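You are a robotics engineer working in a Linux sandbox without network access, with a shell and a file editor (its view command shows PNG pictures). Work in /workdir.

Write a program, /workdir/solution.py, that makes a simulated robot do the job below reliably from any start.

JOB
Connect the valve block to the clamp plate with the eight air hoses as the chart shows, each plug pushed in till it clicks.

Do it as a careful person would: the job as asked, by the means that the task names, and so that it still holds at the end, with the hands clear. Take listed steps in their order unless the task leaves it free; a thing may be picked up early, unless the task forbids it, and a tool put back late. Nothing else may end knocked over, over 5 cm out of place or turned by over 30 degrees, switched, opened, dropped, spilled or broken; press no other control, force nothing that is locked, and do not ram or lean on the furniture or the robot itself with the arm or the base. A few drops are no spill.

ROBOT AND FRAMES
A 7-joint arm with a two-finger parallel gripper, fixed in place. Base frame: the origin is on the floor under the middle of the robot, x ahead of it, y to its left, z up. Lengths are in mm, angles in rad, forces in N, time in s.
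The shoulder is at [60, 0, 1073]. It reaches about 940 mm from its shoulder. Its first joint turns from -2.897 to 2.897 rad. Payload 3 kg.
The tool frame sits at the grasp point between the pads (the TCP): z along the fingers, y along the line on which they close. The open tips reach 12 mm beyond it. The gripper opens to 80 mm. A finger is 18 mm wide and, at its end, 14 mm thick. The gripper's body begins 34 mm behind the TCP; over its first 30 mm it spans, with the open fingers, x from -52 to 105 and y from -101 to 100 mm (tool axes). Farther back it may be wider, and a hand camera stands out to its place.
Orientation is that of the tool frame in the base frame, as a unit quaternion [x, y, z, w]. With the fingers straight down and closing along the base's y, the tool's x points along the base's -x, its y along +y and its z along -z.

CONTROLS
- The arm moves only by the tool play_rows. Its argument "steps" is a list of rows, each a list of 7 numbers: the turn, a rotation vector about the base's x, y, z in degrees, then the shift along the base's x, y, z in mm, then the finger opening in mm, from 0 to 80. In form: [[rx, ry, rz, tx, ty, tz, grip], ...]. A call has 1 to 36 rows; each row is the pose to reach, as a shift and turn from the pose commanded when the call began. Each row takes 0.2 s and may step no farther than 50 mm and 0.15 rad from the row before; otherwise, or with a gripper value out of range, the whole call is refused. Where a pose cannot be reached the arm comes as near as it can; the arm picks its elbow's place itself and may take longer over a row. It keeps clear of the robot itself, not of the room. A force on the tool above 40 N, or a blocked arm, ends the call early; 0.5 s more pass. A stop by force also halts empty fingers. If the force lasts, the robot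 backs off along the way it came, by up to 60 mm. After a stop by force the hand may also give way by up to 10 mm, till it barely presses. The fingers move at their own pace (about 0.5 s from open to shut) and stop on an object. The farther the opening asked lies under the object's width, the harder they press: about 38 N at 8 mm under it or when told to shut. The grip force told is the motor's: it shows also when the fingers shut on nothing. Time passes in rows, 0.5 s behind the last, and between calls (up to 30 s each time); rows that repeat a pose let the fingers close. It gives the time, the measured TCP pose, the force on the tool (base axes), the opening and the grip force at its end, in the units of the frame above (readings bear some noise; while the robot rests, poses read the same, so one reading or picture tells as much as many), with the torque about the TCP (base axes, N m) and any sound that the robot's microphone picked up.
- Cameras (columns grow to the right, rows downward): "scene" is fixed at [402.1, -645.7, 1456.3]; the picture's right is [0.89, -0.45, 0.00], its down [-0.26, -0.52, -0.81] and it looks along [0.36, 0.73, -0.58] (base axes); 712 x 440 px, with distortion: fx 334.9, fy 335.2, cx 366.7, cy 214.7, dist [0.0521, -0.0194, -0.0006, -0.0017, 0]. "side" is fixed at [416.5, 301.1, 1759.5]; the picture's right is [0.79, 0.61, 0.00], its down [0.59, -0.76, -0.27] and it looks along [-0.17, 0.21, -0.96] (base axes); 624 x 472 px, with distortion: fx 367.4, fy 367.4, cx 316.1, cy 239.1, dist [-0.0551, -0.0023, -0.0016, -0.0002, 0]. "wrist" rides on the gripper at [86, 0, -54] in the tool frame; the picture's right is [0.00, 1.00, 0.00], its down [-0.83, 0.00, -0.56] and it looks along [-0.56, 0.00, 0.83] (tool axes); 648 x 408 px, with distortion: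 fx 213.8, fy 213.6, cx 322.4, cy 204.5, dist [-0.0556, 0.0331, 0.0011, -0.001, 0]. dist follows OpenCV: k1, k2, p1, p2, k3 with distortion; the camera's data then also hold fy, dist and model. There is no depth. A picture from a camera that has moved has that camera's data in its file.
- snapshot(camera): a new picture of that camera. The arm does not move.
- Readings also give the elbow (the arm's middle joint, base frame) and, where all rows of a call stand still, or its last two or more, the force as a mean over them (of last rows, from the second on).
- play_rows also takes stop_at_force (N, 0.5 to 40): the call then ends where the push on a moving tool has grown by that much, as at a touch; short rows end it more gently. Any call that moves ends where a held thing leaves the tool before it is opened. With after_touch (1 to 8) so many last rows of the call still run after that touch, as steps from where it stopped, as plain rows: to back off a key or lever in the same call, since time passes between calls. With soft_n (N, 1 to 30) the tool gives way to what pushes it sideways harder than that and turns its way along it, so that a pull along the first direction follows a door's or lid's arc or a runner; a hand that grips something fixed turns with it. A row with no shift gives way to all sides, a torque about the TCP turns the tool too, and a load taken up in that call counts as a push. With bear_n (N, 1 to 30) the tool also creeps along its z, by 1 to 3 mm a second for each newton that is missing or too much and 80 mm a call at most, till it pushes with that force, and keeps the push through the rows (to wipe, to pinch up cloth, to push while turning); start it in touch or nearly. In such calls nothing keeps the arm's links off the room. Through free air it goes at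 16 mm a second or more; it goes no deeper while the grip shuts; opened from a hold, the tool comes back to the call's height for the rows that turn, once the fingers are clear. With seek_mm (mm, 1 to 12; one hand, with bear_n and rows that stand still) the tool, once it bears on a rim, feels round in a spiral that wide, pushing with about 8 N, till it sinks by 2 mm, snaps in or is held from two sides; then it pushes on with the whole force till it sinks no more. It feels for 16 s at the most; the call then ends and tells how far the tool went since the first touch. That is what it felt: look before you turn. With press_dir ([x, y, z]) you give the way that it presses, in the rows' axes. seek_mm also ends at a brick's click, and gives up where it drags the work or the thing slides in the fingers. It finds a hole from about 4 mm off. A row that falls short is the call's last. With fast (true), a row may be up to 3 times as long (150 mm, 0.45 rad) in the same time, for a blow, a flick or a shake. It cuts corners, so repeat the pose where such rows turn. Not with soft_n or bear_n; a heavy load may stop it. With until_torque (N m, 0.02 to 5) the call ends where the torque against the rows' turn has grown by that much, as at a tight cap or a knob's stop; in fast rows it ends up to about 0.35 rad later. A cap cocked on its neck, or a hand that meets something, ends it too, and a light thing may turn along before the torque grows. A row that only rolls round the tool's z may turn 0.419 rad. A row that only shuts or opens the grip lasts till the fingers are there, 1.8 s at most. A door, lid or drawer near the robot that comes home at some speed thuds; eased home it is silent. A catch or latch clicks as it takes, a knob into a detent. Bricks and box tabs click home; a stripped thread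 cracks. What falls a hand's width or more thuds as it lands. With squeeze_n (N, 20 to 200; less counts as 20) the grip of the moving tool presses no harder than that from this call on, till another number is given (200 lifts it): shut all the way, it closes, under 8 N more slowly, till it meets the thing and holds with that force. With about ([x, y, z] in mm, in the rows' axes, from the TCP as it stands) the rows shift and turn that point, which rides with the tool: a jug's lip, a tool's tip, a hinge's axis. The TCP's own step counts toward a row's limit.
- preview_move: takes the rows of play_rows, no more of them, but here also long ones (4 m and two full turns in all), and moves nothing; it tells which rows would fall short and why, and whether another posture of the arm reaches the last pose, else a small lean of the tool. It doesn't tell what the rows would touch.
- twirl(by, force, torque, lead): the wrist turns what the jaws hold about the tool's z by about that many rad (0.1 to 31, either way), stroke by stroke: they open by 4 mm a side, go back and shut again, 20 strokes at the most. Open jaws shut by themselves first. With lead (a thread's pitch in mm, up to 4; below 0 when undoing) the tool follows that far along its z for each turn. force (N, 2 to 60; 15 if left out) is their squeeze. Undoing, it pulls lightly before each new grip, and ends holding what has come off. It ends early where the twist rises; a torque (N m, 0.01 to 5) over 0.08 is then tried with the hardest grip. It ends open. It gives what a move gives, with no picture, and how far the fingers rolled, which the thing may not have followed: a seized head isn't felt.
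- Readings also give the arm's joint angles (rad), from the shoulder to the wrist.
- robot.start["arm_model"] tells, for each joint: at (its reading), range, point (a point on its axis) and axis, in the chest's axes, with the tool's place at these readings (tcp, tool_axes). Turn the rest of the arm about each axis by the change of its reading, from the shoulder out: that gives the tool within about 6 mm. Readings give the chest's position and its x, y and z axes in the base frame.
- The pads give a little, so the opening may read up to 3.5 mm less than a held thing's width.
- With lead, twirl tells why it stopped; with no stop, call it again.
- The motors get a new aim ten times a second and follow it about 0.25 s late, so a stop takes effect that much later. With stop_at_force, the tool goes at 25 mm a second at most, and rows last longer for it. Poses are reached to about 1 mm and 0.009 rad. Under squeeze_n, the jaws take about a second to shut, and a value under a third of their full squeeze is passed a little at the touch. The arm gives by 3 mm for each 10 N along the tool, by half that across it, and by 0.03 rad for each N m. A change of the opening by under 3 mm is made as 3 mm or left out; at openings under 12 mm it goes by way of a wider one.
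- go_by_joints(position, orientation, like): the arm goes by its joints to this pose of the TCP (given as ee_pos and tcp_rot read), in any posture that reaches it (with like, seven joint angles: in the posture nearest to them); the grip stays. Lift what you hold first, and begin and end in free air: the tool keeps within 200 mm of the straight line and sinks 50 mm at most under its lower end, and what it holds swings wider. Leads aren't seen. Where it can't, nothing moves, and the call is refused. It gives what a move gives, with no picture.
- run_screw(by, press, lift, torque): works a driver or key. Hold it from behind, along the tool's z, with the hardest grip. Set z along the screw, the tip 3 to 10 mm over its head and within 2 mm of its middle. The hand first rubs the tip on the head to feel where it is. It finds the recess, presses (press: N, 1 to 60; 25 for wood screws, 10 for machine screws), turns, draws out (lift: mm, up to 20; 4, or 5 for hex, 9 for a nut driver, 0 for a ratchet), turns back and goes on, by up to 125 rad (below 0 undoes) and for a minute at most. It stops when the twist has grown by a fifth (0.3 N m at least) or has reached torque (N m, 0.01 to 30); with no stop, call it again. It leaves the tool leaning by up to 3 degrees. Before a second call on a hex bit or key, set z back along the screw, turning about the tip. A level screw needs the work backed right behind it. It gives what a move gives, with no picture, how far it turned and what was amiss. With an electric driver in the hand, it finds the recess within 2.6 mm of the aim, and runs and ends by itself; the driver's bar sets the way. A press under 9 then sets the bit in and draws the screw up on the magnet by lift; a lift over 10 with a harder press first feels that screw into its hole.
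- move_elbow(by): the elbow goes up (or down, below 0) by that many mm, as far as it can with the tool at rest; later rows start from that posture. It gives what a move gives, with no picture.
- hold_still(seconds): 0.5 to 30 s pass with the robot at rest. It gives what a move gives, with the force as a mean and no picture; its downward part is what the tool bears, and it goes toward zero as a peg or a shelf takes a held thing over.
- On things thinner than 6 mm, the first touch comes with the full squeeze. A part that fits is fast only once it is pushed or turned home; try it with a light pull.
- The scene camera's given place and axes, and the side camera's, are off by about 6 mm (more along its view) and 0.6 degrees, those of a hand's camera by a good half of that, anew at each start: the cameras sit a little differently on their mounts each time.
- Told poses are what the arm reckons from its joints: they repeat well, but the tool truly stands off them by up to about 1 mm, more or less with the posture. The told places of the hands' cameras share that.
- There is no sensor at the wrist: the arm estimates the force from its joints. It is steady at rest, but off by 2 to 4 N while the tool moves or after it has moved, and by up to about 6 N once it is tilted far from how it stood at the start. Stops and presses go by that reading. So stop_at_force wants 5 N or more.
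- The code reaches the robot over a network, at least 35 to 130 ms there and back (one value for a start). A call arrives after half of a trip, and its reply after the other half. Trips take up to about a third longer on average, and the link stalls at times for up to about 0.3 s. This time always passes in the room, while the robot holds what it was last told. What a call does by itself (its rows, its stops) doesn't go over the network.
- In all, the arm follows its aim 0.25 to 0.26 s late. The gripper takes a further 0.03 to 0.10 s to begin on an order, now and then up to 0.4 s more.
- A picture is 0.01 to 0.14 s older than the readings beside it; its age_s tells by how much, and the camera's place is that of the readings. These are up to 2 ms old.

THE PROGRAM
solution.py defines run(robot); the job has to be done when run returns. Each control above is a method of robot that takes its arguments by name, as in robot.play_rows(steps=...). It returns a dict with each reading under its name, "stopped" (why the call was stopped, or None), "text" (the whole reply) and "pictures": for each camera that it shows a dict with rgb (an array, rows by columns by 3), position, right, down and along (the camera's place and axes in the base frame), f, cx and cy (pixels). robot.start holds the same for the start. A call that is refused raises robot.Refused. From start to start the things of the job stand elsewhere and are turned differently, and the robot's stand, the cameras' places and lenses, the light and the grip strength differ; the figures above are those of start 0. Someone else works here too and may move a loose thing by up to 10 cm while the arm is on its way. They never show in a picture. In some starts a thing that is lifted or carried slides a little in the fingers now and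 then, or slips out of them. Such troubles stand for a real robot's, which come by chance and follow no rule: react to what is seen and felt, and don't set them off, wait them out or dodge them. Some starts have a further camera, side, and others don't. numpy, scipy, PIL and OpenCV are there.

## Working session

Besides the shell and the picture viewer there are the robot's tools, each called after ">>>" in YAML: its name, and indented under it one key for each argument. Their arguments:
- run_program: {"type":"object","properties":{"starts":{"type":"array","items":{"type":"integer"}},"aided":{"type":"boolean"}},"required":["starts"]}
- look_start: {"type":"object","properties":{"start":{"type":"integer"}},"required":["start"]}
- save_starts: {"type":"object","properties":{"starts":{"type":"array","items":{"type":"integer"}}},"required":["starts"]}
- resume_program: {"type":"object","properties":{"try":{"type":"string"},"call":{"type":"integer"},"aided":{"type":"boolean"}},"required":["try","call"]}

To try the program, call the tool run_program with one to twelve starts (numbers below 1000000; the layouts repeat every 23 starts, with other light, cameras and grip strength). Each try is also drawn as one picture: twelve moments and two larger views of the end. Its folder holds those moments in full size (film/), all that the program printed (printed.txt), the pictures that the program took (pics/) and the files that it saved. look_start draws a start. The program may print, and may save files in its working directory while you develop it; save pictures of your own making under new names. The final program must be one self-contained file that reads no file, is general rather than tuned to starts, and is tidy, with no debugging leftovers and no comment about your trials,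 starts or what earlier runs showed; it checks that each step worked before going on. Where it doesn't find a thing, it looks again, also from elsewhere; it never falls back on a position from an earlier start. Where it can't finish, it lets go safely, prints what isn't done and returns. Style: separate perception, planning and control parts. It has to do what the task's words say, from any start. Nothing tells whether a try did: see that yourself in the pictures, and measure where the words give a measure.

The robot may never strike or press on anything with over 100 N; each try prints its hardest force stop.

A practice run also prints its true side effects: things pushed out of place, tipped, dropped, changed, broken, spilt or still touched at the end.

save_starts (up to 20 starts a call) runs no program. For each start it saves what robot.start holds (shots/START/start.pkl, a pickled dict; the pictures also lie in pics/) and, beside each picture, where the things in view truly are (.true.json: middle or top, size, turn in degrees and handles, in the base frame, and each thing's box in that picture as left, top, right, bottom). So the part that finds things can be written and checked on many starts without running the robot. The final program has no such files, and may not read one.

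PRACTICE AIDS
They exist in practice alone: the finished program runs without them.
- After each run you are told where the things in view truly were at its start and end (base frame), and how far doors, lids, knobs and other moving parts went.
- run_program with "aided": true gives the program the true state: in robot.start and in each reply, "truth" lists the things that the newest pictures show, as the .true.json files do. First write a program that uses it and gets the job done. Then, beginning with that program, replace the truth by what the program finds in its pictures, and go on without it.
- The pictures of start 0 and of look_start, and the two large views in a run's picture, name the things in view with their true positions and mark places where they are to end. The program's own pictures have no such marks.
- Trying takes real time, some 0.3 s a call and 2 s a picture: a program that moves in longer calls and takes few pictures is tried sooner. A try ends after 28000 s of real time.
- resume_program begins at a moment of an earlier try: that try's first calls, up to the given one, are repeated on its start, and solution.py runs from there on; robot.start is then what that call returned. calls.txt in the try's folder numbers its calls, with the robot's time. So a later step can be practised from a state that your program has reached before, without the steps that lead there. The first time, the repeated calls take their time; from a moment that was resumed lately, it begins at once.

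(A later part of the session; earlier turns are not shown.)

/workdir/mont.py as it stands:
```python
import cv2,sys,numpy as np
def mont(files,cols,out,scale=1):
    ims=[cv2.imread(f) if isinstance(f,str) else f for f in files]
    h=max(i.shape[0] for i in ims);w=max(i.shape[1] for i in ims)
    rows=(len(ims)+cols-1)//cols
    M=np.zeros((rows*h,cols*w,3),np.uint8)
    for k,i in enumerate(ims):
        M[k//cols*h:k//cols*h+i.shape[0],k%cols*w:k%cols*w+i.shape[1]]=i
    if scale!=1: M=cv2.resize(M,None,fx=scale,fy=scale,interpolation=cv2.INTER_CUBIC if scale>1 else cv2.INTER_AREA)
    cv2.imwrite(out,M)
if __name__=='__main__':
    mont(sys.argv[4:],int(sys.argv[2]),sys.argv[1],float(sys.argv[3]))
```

View /workdir/v/a.png

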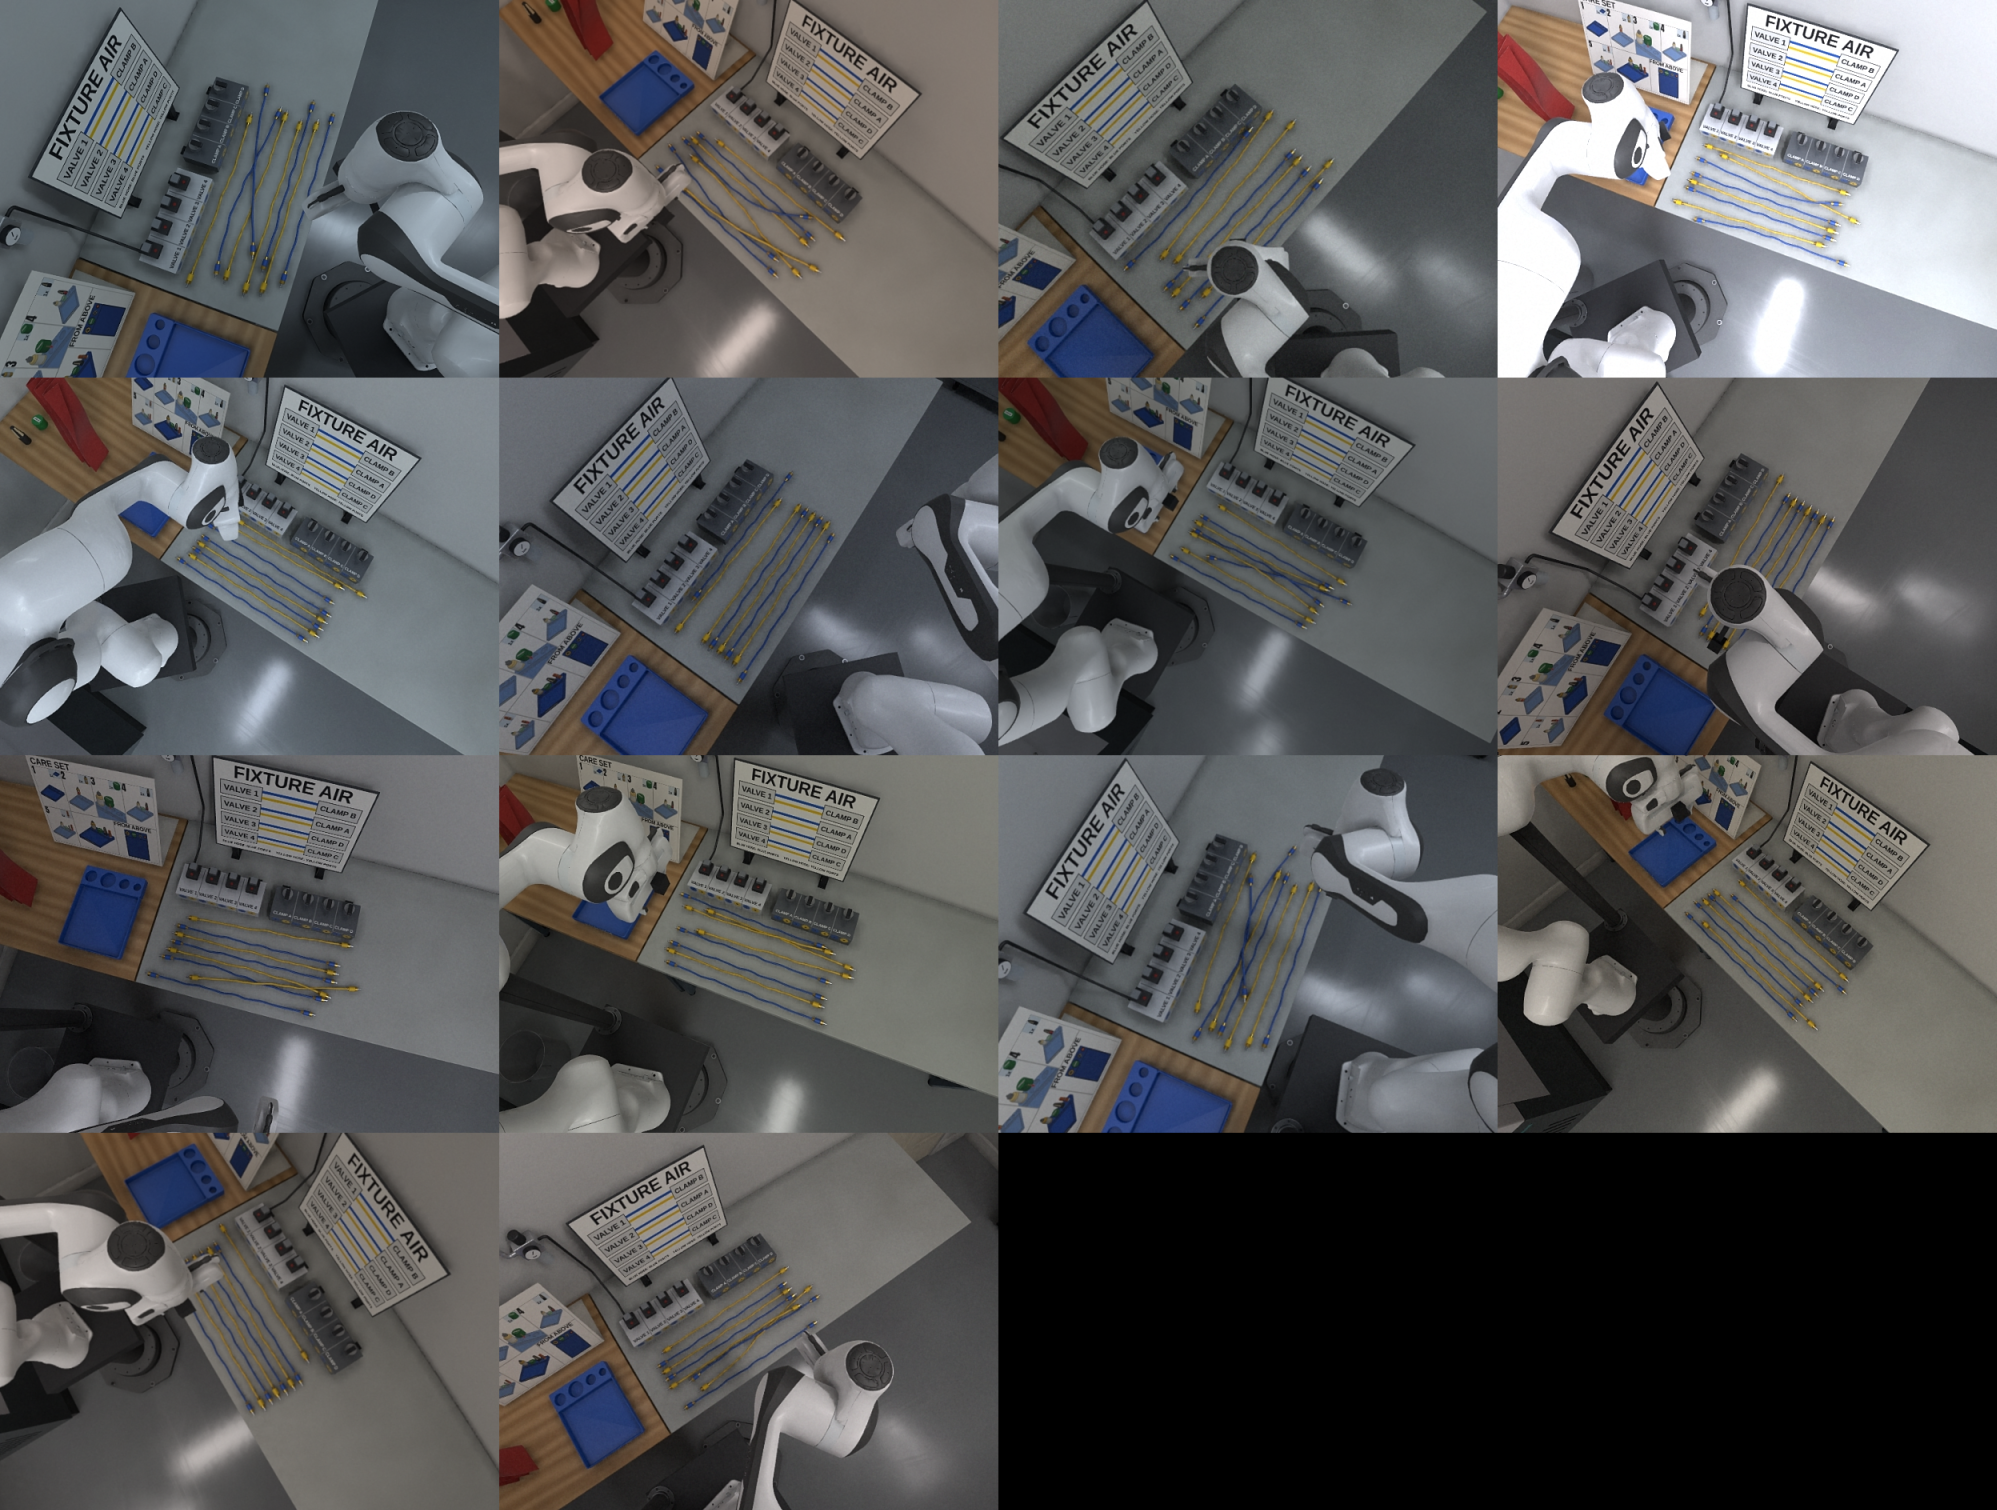

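View /workdir/v/b.png

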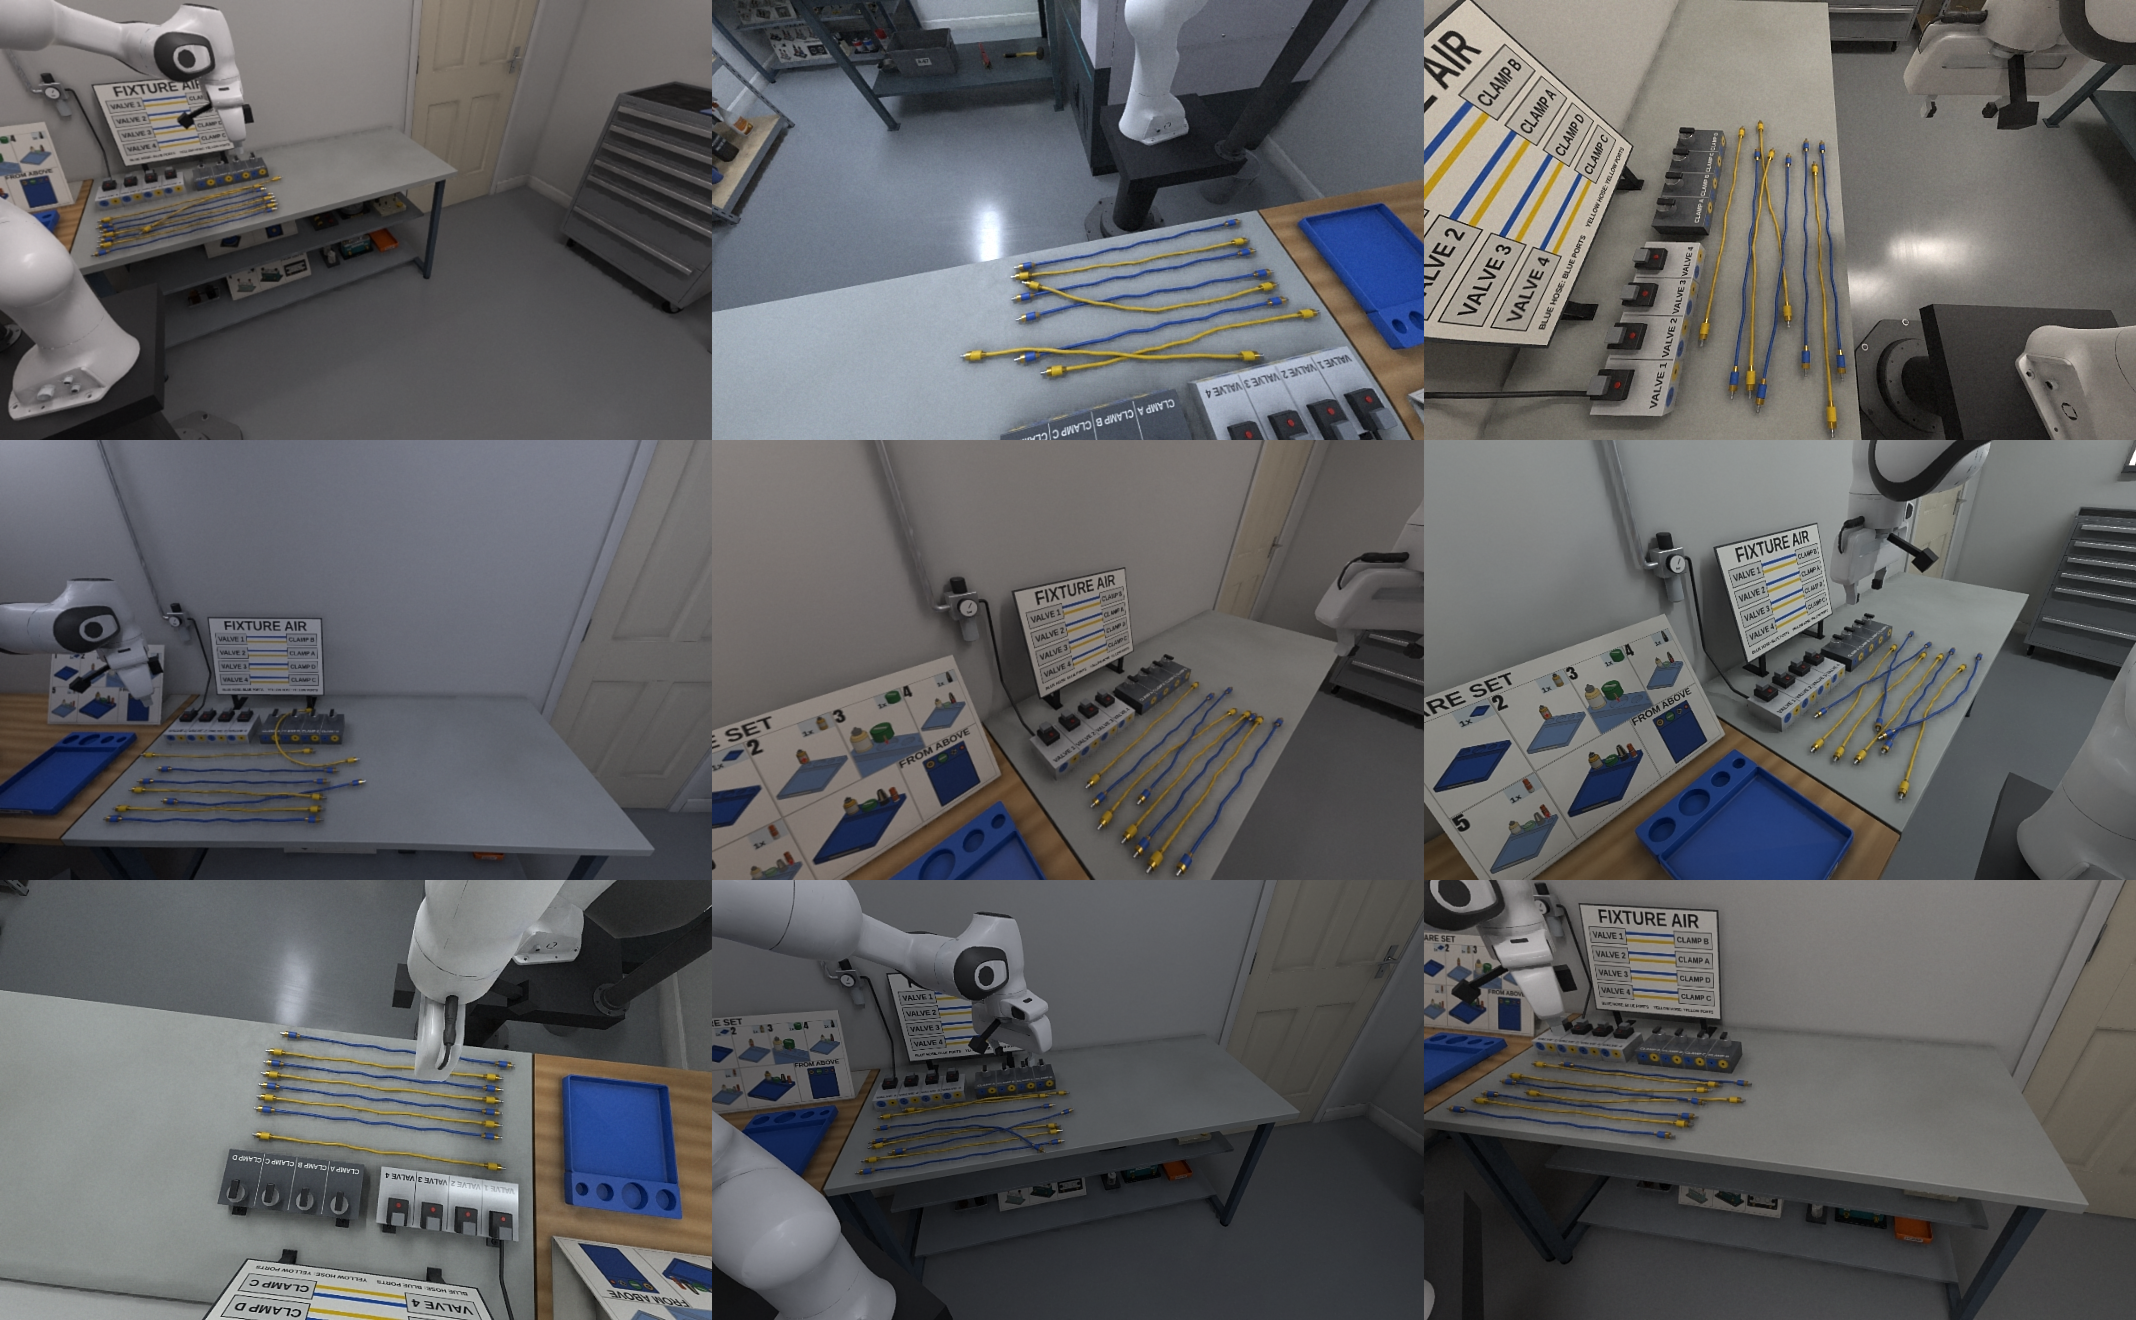

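```bash
cd /workdir; python3 - <<'E'
import pickle,json,glob,numpy as np
for s in range(23):
    d=pickle.load(open(f'shots/{s}/start.pkl','rb'))
    P={}
    for f in glob.glob(f'shots/{s}/pics/*.true.json'):
        for t in json.load(open(f))['things']:
            if 'plug' in t['name']: P[tuple(t['centre'])]=t
    a=np.array(list(P))
    print(s,a.mean(0).round(), 'z',sorted(set(a[:,2])), a[:2,:2].tolist(), 'ang',np.degrees(np.arctan2(*(a[1]-a[0])[1::-1])).round(), d['joint angles'])
E
```

```text
0 [278. 483. 747.] z [np.float64(747.0)] [[10.0, 419.0], [530.0, 428.0]] ang 1.0 [0.482, -0.333, 0.01, 2.311, 0.003, 1.166, 0.49]
1 [247. 499. 747.] z [np.float64(747.0), np.float64(748.0)] [[-40.0, 405.0], [480.0, 416.0]] ang 1.0 [2.201, 0.089, -0.204, 1.951, 0.021, 1.103, 1.988]
2 [302. 482. 747.] z [np.float64(747.0)] [[50.0, 408.0], [570.0, 427.0]] ang 2.0 [0.637, -0.311, 0.002, 2.557, 0.0, 0.897, 0.639]
3 [486. 131. 747.] z [np.float64(747.0), np.float64(748.0)] [[246.0, 288.0], [614.0, -79.0]] ang -45.0 [0.752, -0.202, 0.002, 2.365, 0.0, 0.979, 0.756]
4 [484. 197. 747.] z [np.float64(747.0)] [[266.0, 329.0], [631.0, -41.0]] ang -45.0 [0.239, -0.649, 0.023, 2.569, 0.014, 1.222, 0.253]
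5 [ 393. -277.  747.] z [np.float64(747.0), np.float64(748.0)] [[396.0, -65.0], [318.0, -568.0]] ang -99.0 [-0.049, -0.429, -0.023, 2.471, -0.012, 1.101, -0.065]
6 [375. 431. 747.] z [np.float64(747.0)] [[94.0, 371.0], [613.0, 358.0]] ang -1.0 [1.0, -0.072, 0.014, 2.15, 0.002, 1.063, 1.014]
7 [497. 164. 747.] z [np.float64(747.0), np.float64(748.0)] [[269.0, 315.0], [635.0, -54.0]] ang -45.0 [0.002, -0.19, -0.03, 2.276, -0.007, 1.056, -0.023]
8 [410. 348. 747.] z [np.float64(747.0), np.float64(748.0)] [[150.0, 511.0], [514.0, 141.0]] ang -45.0 [0.593, -0.328, 0.009, 2.567, 0.003, 0.902, 0.6]
9 [530. 158. 747.] z [np.float64(747.0), np.float64(748.0)] [[298.0, 282.0], [670.0, -82.0]] ang -44.0 [0.344, -0.627, 0.007, 2.618, 0.003, 1.15, 0.347]
10 [290. 492. 747.] z [np.float64(747.0), np.float64(748.0)] [[12.0, 408.0], [531.0, 427.0]] ang 2.0 [1.084, -0.511, 0.021, 2.655, 0.012, 0.997, 1.094]
11 [468. 275. 747.] z [np.float64(747.0)] [[221.0, 424.0], [599.0, 66.0]] ang -43.0 [0.73, -0.251, 0.012, 2.505, 0.003, 0.887, 0.74]
12 [541. 203. 747.] z [np.float64(747.0)] [[340.0, 283.0], [726.0, -63.0]] ang -42.0 [0.995, -0.056, 0.003, 2.164, 0.0, 1.033, 0.997]
13 [429. 112. 747.] z [np.float64(747.0)] [[187.0, 266.0], [555.0, -102.0]] ang -45.0 [0.726, -0.269, 0.009, 2.491, 0.003, 0.92, 0.733]
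14 [429. 183. 747.] z [np.float64(747.0)] [[182.0, 337.0], [553.0, -27.0]] ang -44.0 [-0.367, -0.62, -0.024, 2.627, -0.016, 1.134, -0.379]
15 [293. 439. 747.] z [np.float64(747.0)] [[0.0, 362.0], [520.0, 375.0]] ang 1.0 [0.738, -0.216, 0.974, 2.33, 0.22, 0.948, 1.567]
16 [281. 432. 747.] z [np.float64(747.0)] [[24.0, 355.0], [544.0, 376.0]] ang 2.0 [1.344, -0.227, 0.007, 2.229, 0.002, 1.14, 1.349]
17 [332. 436. 747.] z [np.float64(747.0), np.float64(748.0)] [[24.0, 366.0], [544.0, 372.0]] ang 1.0 [0.173, -0.468, 0.019, 2.553, 0.01, 1.058, 0.185]
18 [197. 504. 747.] z [np.float64(747.0)] [[-59.0, 415.0], [461.0, 408.0]] ang -1.0 [0.681, -0.363, 1.012, 2.187, 0.333, 1.171, 1.527]
19 [300. 392. 747.] z [np.float64(747.0), np.float64(748.0)] [[36.0, 313.0], [556.0, 326.0]] ang 1.0 [0.661, -0.11, 0.005, 2.313, 0.002, 0.941, 0.667]
20 [291. 433. 747.] z [np.float64(747.0)] [[20.0, 378.0], [540.0, 378.0]] ang 0.0 [0.71, -0.356, 0.997, 2.178, 0.319, 1.18, 1.55]
21 [281. 481. 747.] z [np.float64(747.0)] [[18.0, 414.0], [538.0, 417.0]] ang 0.0 [1.173, -0.279, 0.009, 2.272, 0.002, 1.15, 1.18]
22 [359. 438. 747.] z [np.float64(747.0), np.float64(748.0)] [[74.0, 373.0], [593.0, 363.0]] ang -1.0 [0.538, -0.354, 0.012, 2.396, 0.003, 1.1, 0.546]
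```

```bash
cd /workdir; cat > common.py <<'E'
import numpy as np, cv2, json, pickle
from scipy.spatial.transform import Rotation as Rot
class Cam:
    def __init__(s,p):
        s.rgb=p.get('rgb'); s.pos=np.array(p['position'],float)
        R=np.array([p['right'],p['down'],p['along']],float).T
        u,_,vt=np.linalg.svd(R); s.R=u@vt
        s.K=np.array([[p['f'],0,p['cx']],[0,p.get('fy',p['f']),p['cy']],[0,0,1]])
        s.dist=np.array(p.get('dist',[0]*5),float)
    def project(s,P):
        P=np.asarray(P,float); sh=P.shape[:-1]
        c=(P.reshape(-1,3)-s.pos)@s.R
        x=c[:,0]/c[:,2];y=c[:,1]/c[:,2];k1,k2,p1,p2,k3=s.dist;r=x*x+y*y
        g=1+k1*r+k2*r*r+k3*r**3
        u=x*g+2*p1*x*y+p2*(r+2*x*x);v=y*g+p1*(r+2*y*y)+2*p2*x*y
        return np.stack([u*s.K[0,0]+s.K[0,2],v*s.K[1,1]+s.K[1,2]],-1).reshape(sh+(2,))
    def rays(s,uv):
        uv=np.asarray(uv,float).reshape(-1,1,2)
        n=cv2.undistortPointsIter(uv,s.K,s.dist,None,None,(3,30,1e-9)).reshape(-1,2)
        return np.c_[n,np.ones(len(n))]@s.R.T
    def onz(s,uv,z):
        d=s.rays(uv); return s.pos+d*((z-s.pos[2])/d[:,2])[:,None]
def load(png):
    p=json.load(open(png[:-4]+'.json')); p['rgb']=cv2.imread(png)[...,::-1].copy(); return Cam(p)
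E
python3 - <<'E'
from common import *
c=load('shots/0/pics/000_side.png')
for n,uv in dict(vfl=(330,555),vfr=(630,778),vbl=(415,460),cfl=(668,818),cfr=(990,1045),cbr=(1088,925)).items():
    uv=np.array(uv)/4+[200,0]
    print(n,c.onz(uv,785).round())
print(c.onz([[202,212],[375,350]],740))
E
cat > solution.py <<'E'
import numpy as np, time, pickle
from scipy.spatial.transform import Rotation as Rot
def tool(yaw,pitch=0):
    return Rot.from_euler('z',yaw,degrees=True)*Rot.from_euler('y',-pitch,degrees=True)*Rot.from_quat([0,1,0,0])
class Arm:
    def __init__(s,robot):
        s.robot=robot; s.last=robot.start; s.p=np.array(s.last['ee_pos']); s.R=Rot.from_quat(s.last['tcp_rot']); s.g=80
    def move(s,p,R=None,g=None,step=45,**kw):
        R=s.R if R is None else R; g=s.g if g is None else g
        d=np.array(p)-s.p; rv=(R*s.R.inv()).as_rotvec()
        n=int(max(1,np.ceil(np.linalg.norm(d)/step),np.ceil(np.linalg.norm(rv)/0.14)))
        rows=[[*np.degrees(rv*k/n),*(d*k/n),g] for k in range(1,n+1)]
        t=time.time()
        s.last=s.robot.play_rows(steps=[[float(x) for x in r] for r in rows],**kw)
        print(s.last['text'],list(s.last['pictures']),time.time()-t)
        s.p=np.array(p,float); s.R=R; s.g=g
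        return s.last
def run(robot):
    a=Arm(robot)
    def snap():
        t=time.time(); r=robot.snapshot(camera='wrist'); print(r['text'],list(r),time.time()-t)
    a.move([280,560,1000],tool(90)); snap()
    a.move([280,620,900],tool(90)); snap()
    a.move([160,600,800],tool(90),g=30); snap()
    a.move([160,620,775],tool(90),g=0); snap()
    a.move([160,600,810],tool(90),g=30)
    a.move([440,600,800],tool(90),g=80); snap()
    a.move([540,480,800],tool(0),g=80); snap()
    a.move([540,484,775],tool(0),g=30); snap()
    a.move([540,484,900],tool(0),g=30); snap()
E
```

```text
vfl [[-22. 704. 785.]]
vfr [[261. 696. 785.]]
vbl [[-23. 808. 785.]]
cfl [[300. 687. 785.]]
cfr [[571. 688. 785.]]
cbr [[580. 804. 785.]]
[[-77.52455827 387.82116295 740.        ]
 [553.95730472 380.98624851 740.        ]]
```

>>> run_program:
  starts: [0]
  aided: true

```text
start 0: the program ran to its end; ended at 17 s after 17 calls; force stops 0; side effects: none; picture: runs/004_start0/film.png
truly, at the start (base frame, mm): blue air hose middle [270.0, 423.0, 744.0]; blue hose plug middle [10.0, 419.0, 747.0], turned -89.0 degrees; blue hose plug middle [530.0, 428.0, 747.0], turned -90.0 degrees; yellow air hose middle [280.0, 456.0, 744.0]; yellow hose plug middle [20.0, 456.0, 747.0], turned -92.0 degrees; yellow hose plug middle [540.0, 456.0, 747.0], turned -92.0 degrees; blue air hose middle [280.0, 484.0, 744.0]; blue hose plug middle [20.0, 484.0, 747.0], turned -95.0 degrees; blue hose plug middle [540.0, 484.0, 747.0], turned -107.0 degrees; yellow air hose middle [280.0, 512.0, 744.0]; yellow hose plug middle [20.0, 512.0, 747.0], turned -92.0 degrees; yellow hose plug middle [540.0, 512.0, 747.0], turned -92.0 degrees; blue air hose middle [280.0, 540.0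, 744.0]; blue hose plug middle [20.0, 540.0, 747.0], turned -95.0 degrees; blue hose plug middle [540.0, 540.0, 747.0], turned -104.0 degrees; yellow air hose middle [356.0, 596.0, 747.0]
truly, at the end (base frame, mm): blue air hose middle [270.0, 423.0, 744.0]; blue hose plug middle [10.0, 419.0, 747.0], turned -89.0 degrees; blue hose plug middle [530.0, 428.0, 747.0], turned -90.0 degrees; yellow air hose middle [280.0, 456.0, 744.0]; yellow hose plug middle [20.0, 456.0, 747.0], turned -92.0 degrees; yellow hose plug middle [540.0, 456.0, 747.0], turned -92.0 degrees; blue air hose middle [280.0, 484.0, 744.0]; blue hose plug middle [20.0, 484.0, 747.0], turned -95.0 degrees; blue hose plug middle [540.0, 484.0, 747.0], turned -107.0 degrees; yellow air hose middle [280.0, 512.0, 744.0]; yellow hose plug middle [20.0, 512.0, 747.0], turned -92.0 degrees; yellow hose plug middle [540.0, 512.0, 747.0], turned -92.0 degrees; blue air hose middle [280.0, 540.0, 744.0]; blue hose plug middle [20.0, 540.0, 747.0], turned -95.0 degrees; blue hose plug middle [540.0, 540.0, 747.0], turned -104.0 degrees; yellow air hose middle [356.0, 596.0, 747.0]
'truth', 'pictures'] 0.9457676410675049
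t: 9.1
ee_pos: [160.0, 599.6, 809.7]
tcp_rot: [-0.706, 0.708, -0.002, -0.001]
force: [1.5, 0.1, 0.0]
torque: [-0.02, 0.24, 0.09]
opening: 30.0
grip_force: 0.1
joint angles: [1.119, 0.6, 0.284, 1.979, -0.286, 0.604, 0.026]
elbow: [145.0, 230.0, 1289.1]
joints allow a turn about the tool's z of: [2.793, -4.189]
chest position: [0.0, 0.1, 1072.8]
chest axes: [[1.0, 0.0, 0.0], [0.0, 1.0, 0.0], [0.0, 0.0, 1.0]] [] 1.2109184265136719
t: 11.2
ee_pos: [440.4, 600.2, 800.2]
tcp_rot: [0.708, -0.706, -0.003, 0.003]
force: [1.7, -0.2, -0.6]
torque: [-0.06, 0.23, 0.03]
opening: 79.8
grip_force: 0.0
joint angles: [0.803, 0.874, 0.25, 1.491, -0.253, 0.813, -0.431]
elbow: [249.0, 225.0, 1214.9]
joints allow a turn about the tool's z of: [2.967, -3.491]
chest position: [0.0, 0.1, 1072.8]
chest axes: [[1.0, -0.0001, 0.0], [0.0001, 1.0, 0.0], [0.0, 0.0, 1.0]] [] 1.8947703838348389
taken ['stopped', 'text', 'taken', 'truth', 'pictures'] 0.8909642696380615
t: 14.3
ee_pos: [539.9, 480.4, 799.8]
tcp_rot: [0.003, 1.0, 0.0, -0.002]
force: [0.5, -1.0, -1.1]
torque: [0.17, 0.25, 0.2]
opening: 79.8
grip_force: 0.0
joint angles: [0.86, 0.766, -0.084, 1.665, 0.091, 0.717, 0.735]
elbow: [247.1, 206.0, 1244.1]
joints allow a turn about the tool's z of: [1.745, -4.887]
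chest position: [0.0, 0.1, 1072.8]
chest axes: [[1.0, 0.0, 0.0], [0.0, 1.0, 0.0], [0.0, 0.0, 1.0]] [] 2.3231489658355713
taken ['stopped', 'text', 'taken', 'truth', 'pictures'] 1.1738052368164062
t: 15.8
ee_pos: [540.0, 483.8, 774.6]
tcp_rot: [0.0, 1.0, 0.001, -0.001]
force: [1.1, -2.4, 0.0]
torque: [0.08, 0.24, 0.22]
opening: 29.8
grip_force: 0.0
joint angles: [0.857, 0.824, -0.077, 1.637, 0.093, 0.684, 0.735]
elbow: [253.0, 213.0, 1226.9]
joints allow a turn about the tool's z of: [1.745, -4.887]
chest position: [0.0, 0.1, 1072.8]
chest axes: [[1.0, 0.0, 0.0], [0.0, 1.0, 0.0], [0.0, 0.0, 1.0]] [] 1.3752548694610596
taken ['stopped', 'text', 'taken', 'truth', 'pictures'] 0.8514320850372314
t: 17.2
ee_pos: [540.2, 483.5, 900.2]
tcp_rot: [0.001, 1.0, 0.0, -0.001]
force: [2.0, -1.6, 0.1]
torque: [0.24, 0.27, 0.12]
opening: 29.8
grip_force: 0.0
joint angles: [0.864, 0.597, -0.089, 1.669, 0.066, 0.88, 0.749]
elbow: [225.0, 182.1, 1288.0]
joints allow a turn about the tool's z of: [1.745, -4.887]
chest position: [0.0, 0.1, 1072.8]
chest axes: [[1.0, 0.0, 0.0], [0.0, 1.0, 0.0], [0.0, 0.0, 1.0]] [] 1.1038072109222412
taken ['stopped', 'text', 'taken', 'truth', 'pictures'] 1.2999815940856934
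```

```bash
cd /workdir; ls runs/004_start0 runs/004_start0/pics; cat runs/004_start0/calls.txt | cut -c1-200; python3 mont.py v/a.png 2 1.5 $(ls runs/004_start0/pics/*wrist.png | tail -8)
```

```text
runs/004_start0:
calls.txt
film
film.png
pics
printed.txt
solution.py

runs/004_start0/pics:
000_scene.json
000_scene.png
000_side.json
000_side.png
000_wrist.json
000_wrist.png
002_wrist.json
002_wrist.png
004_wrist.json
004_wrist.png
007_wrist.json
007_wrist.png
009_wrist.json
009_wrist.png
012_wrist.json
012_wrist.png
015_wrist.json
015_wrist.png
017_wrist.json
017_wrist.png
020_wrist.json
020_wrist.png
1 3.2 s play_rows
2 3.3 s snapshot
3 4.5 s play_rows
4 4.7 s snapshot
5 6.2 s play_rows
6 6.3 s snapshot
7 7.6 s play_rows
8 7.8 s snapshot
9 9.1 s play_rows
10 11.2 s play_rows
11 11.3 s snapshot
12 14.3 s play_rows
13 14.5 s snapshot
14 15.8 s play_rows
15 16.0 s snapshot
16 17.2 s play_rows
17 17.3 s snapshot
```

View /workdir/v/a.png

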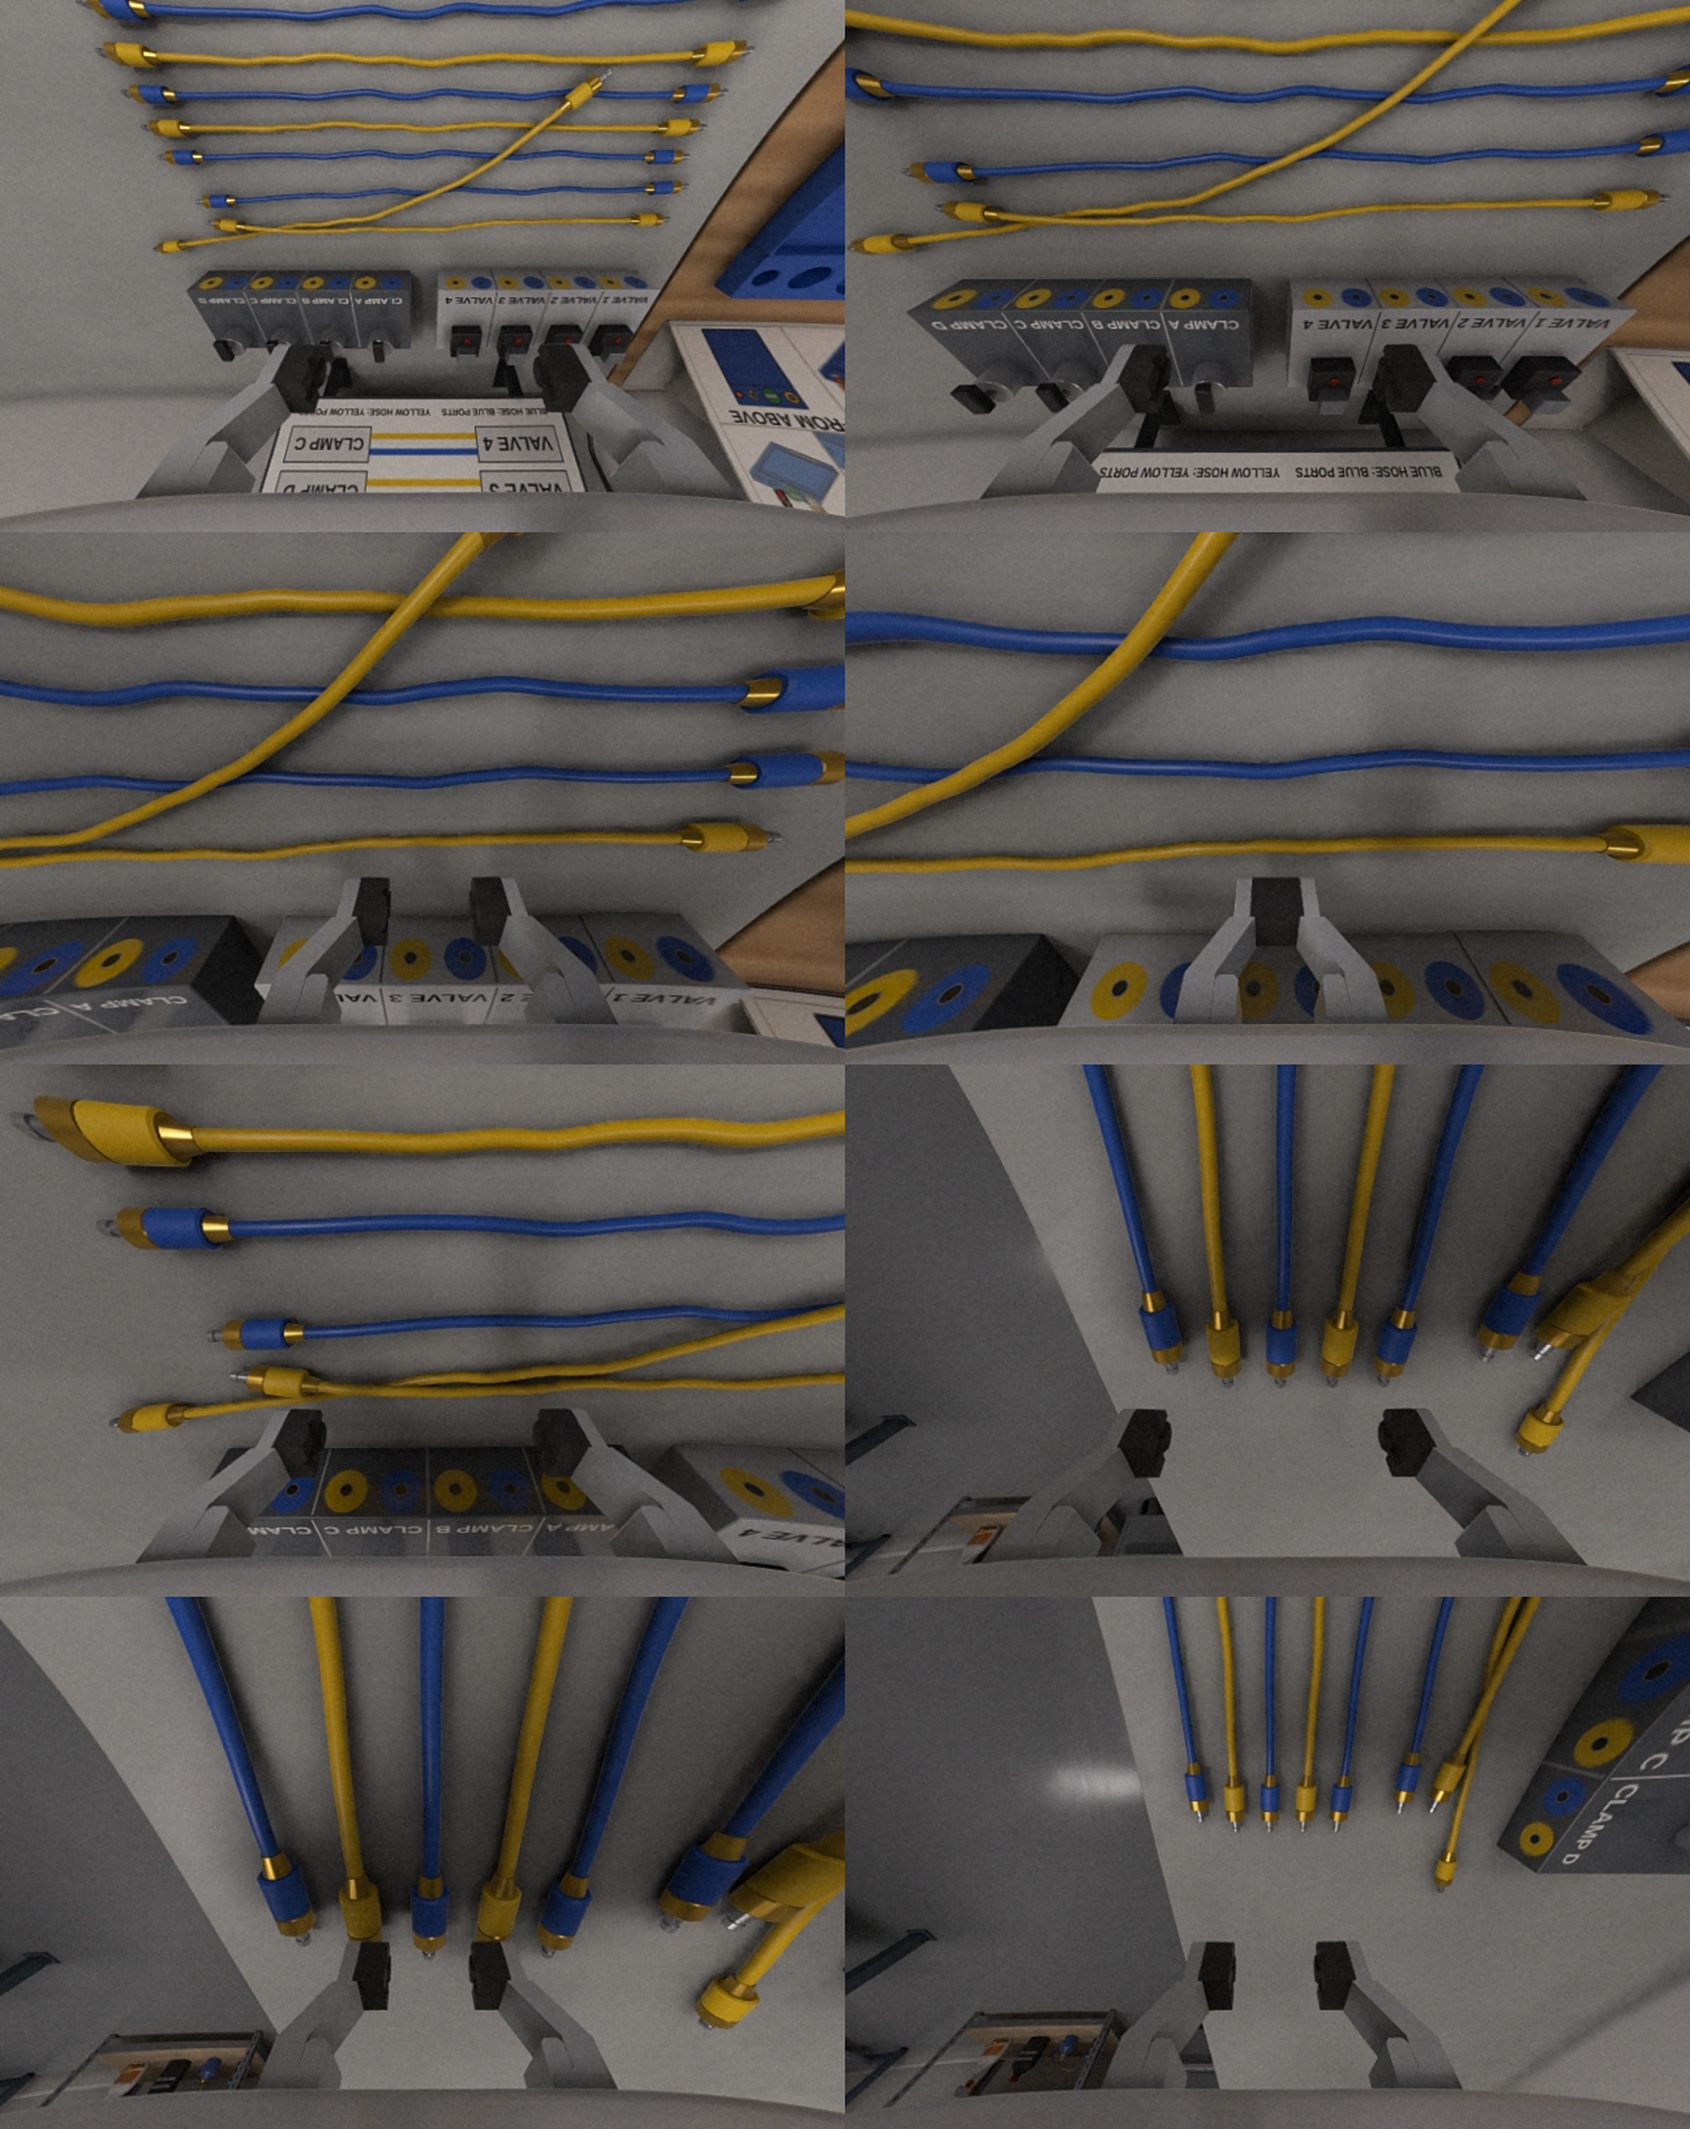

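```bash
cd /workdir; python3 - <<'E'
from common import *
from mont import mont
d='runs/004_start0/pics/'
ims=[]
for n in ['002','004','007','009','012']:
    c=load(d+n+'_wrist.png')
    X,Z=np.meshgrid(np.arange(-40,600,1/3),np.arange(800,730,-1/3))
    Y=np.where(X<280,697,688)
    uv=c.project(np.stack([X,Y,Z],-1)).astype(np.float32)
    ims.append(cv2.remap(c.rgb[...,::-1],uv[...,0],uv[...,1],cv2.INTER_CUBIC))
c=load(d+'012_wrist.png')
X,Y=np.meshgrid(np.arange(480,600,1/8),np.arange(630,500,-1/8))
uv=c.project(np.stack([X,Y,0*X+747.5],-1)).astype(np.float32)
a=cv2.remap(c.rgb[...,::-1],uv[...,0],uv[...,1],cv2.INTER_CUBIC)
c=load(d+'020_wrist.png')
uv=c.project(np.stack([X,Y-80,0*X+747.5],-1)).astype(np.float32)
b=cv2.remap(c.rgb[...,::-1],uv[...,0],uv[...,1],cv2.INTER_CUBIC)
cv2.imwrite('v/a.png',np.vstack(ims+[np.hstack([a,b])[:700]]))
E
head -40 runs/004_start0/printed.txt
```

```text
t: 3.2
ee_pos: [279.5, 560.7, 999.5]
tcp_rot: [-0.707, 0.707, -0.002, -0.001]
force: [1.7, -3.4, 0.4]
torque: [0.26, 0.16, 0.06]
opening: 80.0
grip_force: 0.0
joint angles: [0.866, 0.248, 0.353, 1.951, -0.106, 0.963, -0.3]
elbow: [137.2, 134.9, 1360.0]
joints allow a turn about the tool's z of: [2.443, -3.84]
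chest position: [0.0, 0.1, 1072.8]
chest axes: [[1.0, 0.0001, 0.0], [-0.0001, 1.0, 0.0], [0.0, 0.0, 1.0]] [] 2.741366386413574
taken ['stopped', 'text', 'taken', 'truth', 'pictures'] 0.9074199199676514
t: 4.5
ee_pos: [280.8, 619.6, 900.7]
tcp_rot: [-0.706, 0.708, -0.002, -0.001]
force: [2.9, -1.0, 1.6]
torque: [0.03, 0.37, 0.15]
opening: 80.0
grip_force: 0.0
joint angles: [0.97, 0.548, 0.29, 1.773, -0.202, 0.853, -0.213]
elbow: [172.0, 205.0, 1301.1]
joints allow a turn about the tool's z of: [2.967, -3.84]
chest position: [0.0, -0.0, 1072.8]
chest axes: [[1.0, 0.0, 0.0], [0.0, 1.0, 0.0], [0.0, 0.0, 1.0]] [] 0.8352317810058594
taken ['stopped', 'text', 'taken', 'truth', 'pictures'] 1.051307201385498
t: 6.2
ee_pos: [160.6, 599.5, 799.9]
tcp_rot: [-0.706, 0.708, -0.002, -0.001]
force: [2.5, 0.0, 0.7]
torque: [0.04, 0.19, 0.17]
opening: 29.8
grip_force: 0.0
joint angles: [1.129, 0.621, 0.272, 1.974, -0.293, 0.588, 0.031]
elbow: [146.1, 234.0, 1283.9]
joints allow a turn about the tool's z of: [2.793, -4.189]
chest position: [0.0, -0.0, 1072.8]
chest axes: [[1.0, 0.0, 0.0], [0.0, 1.0, 0.0], [0.0, 0.0, 1.0]] [] 1.6402347087860107
taken ['stopped', 'text', 'taken', 'truth', 'pictures'] 1.3165700435638428
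t: 7.6
```

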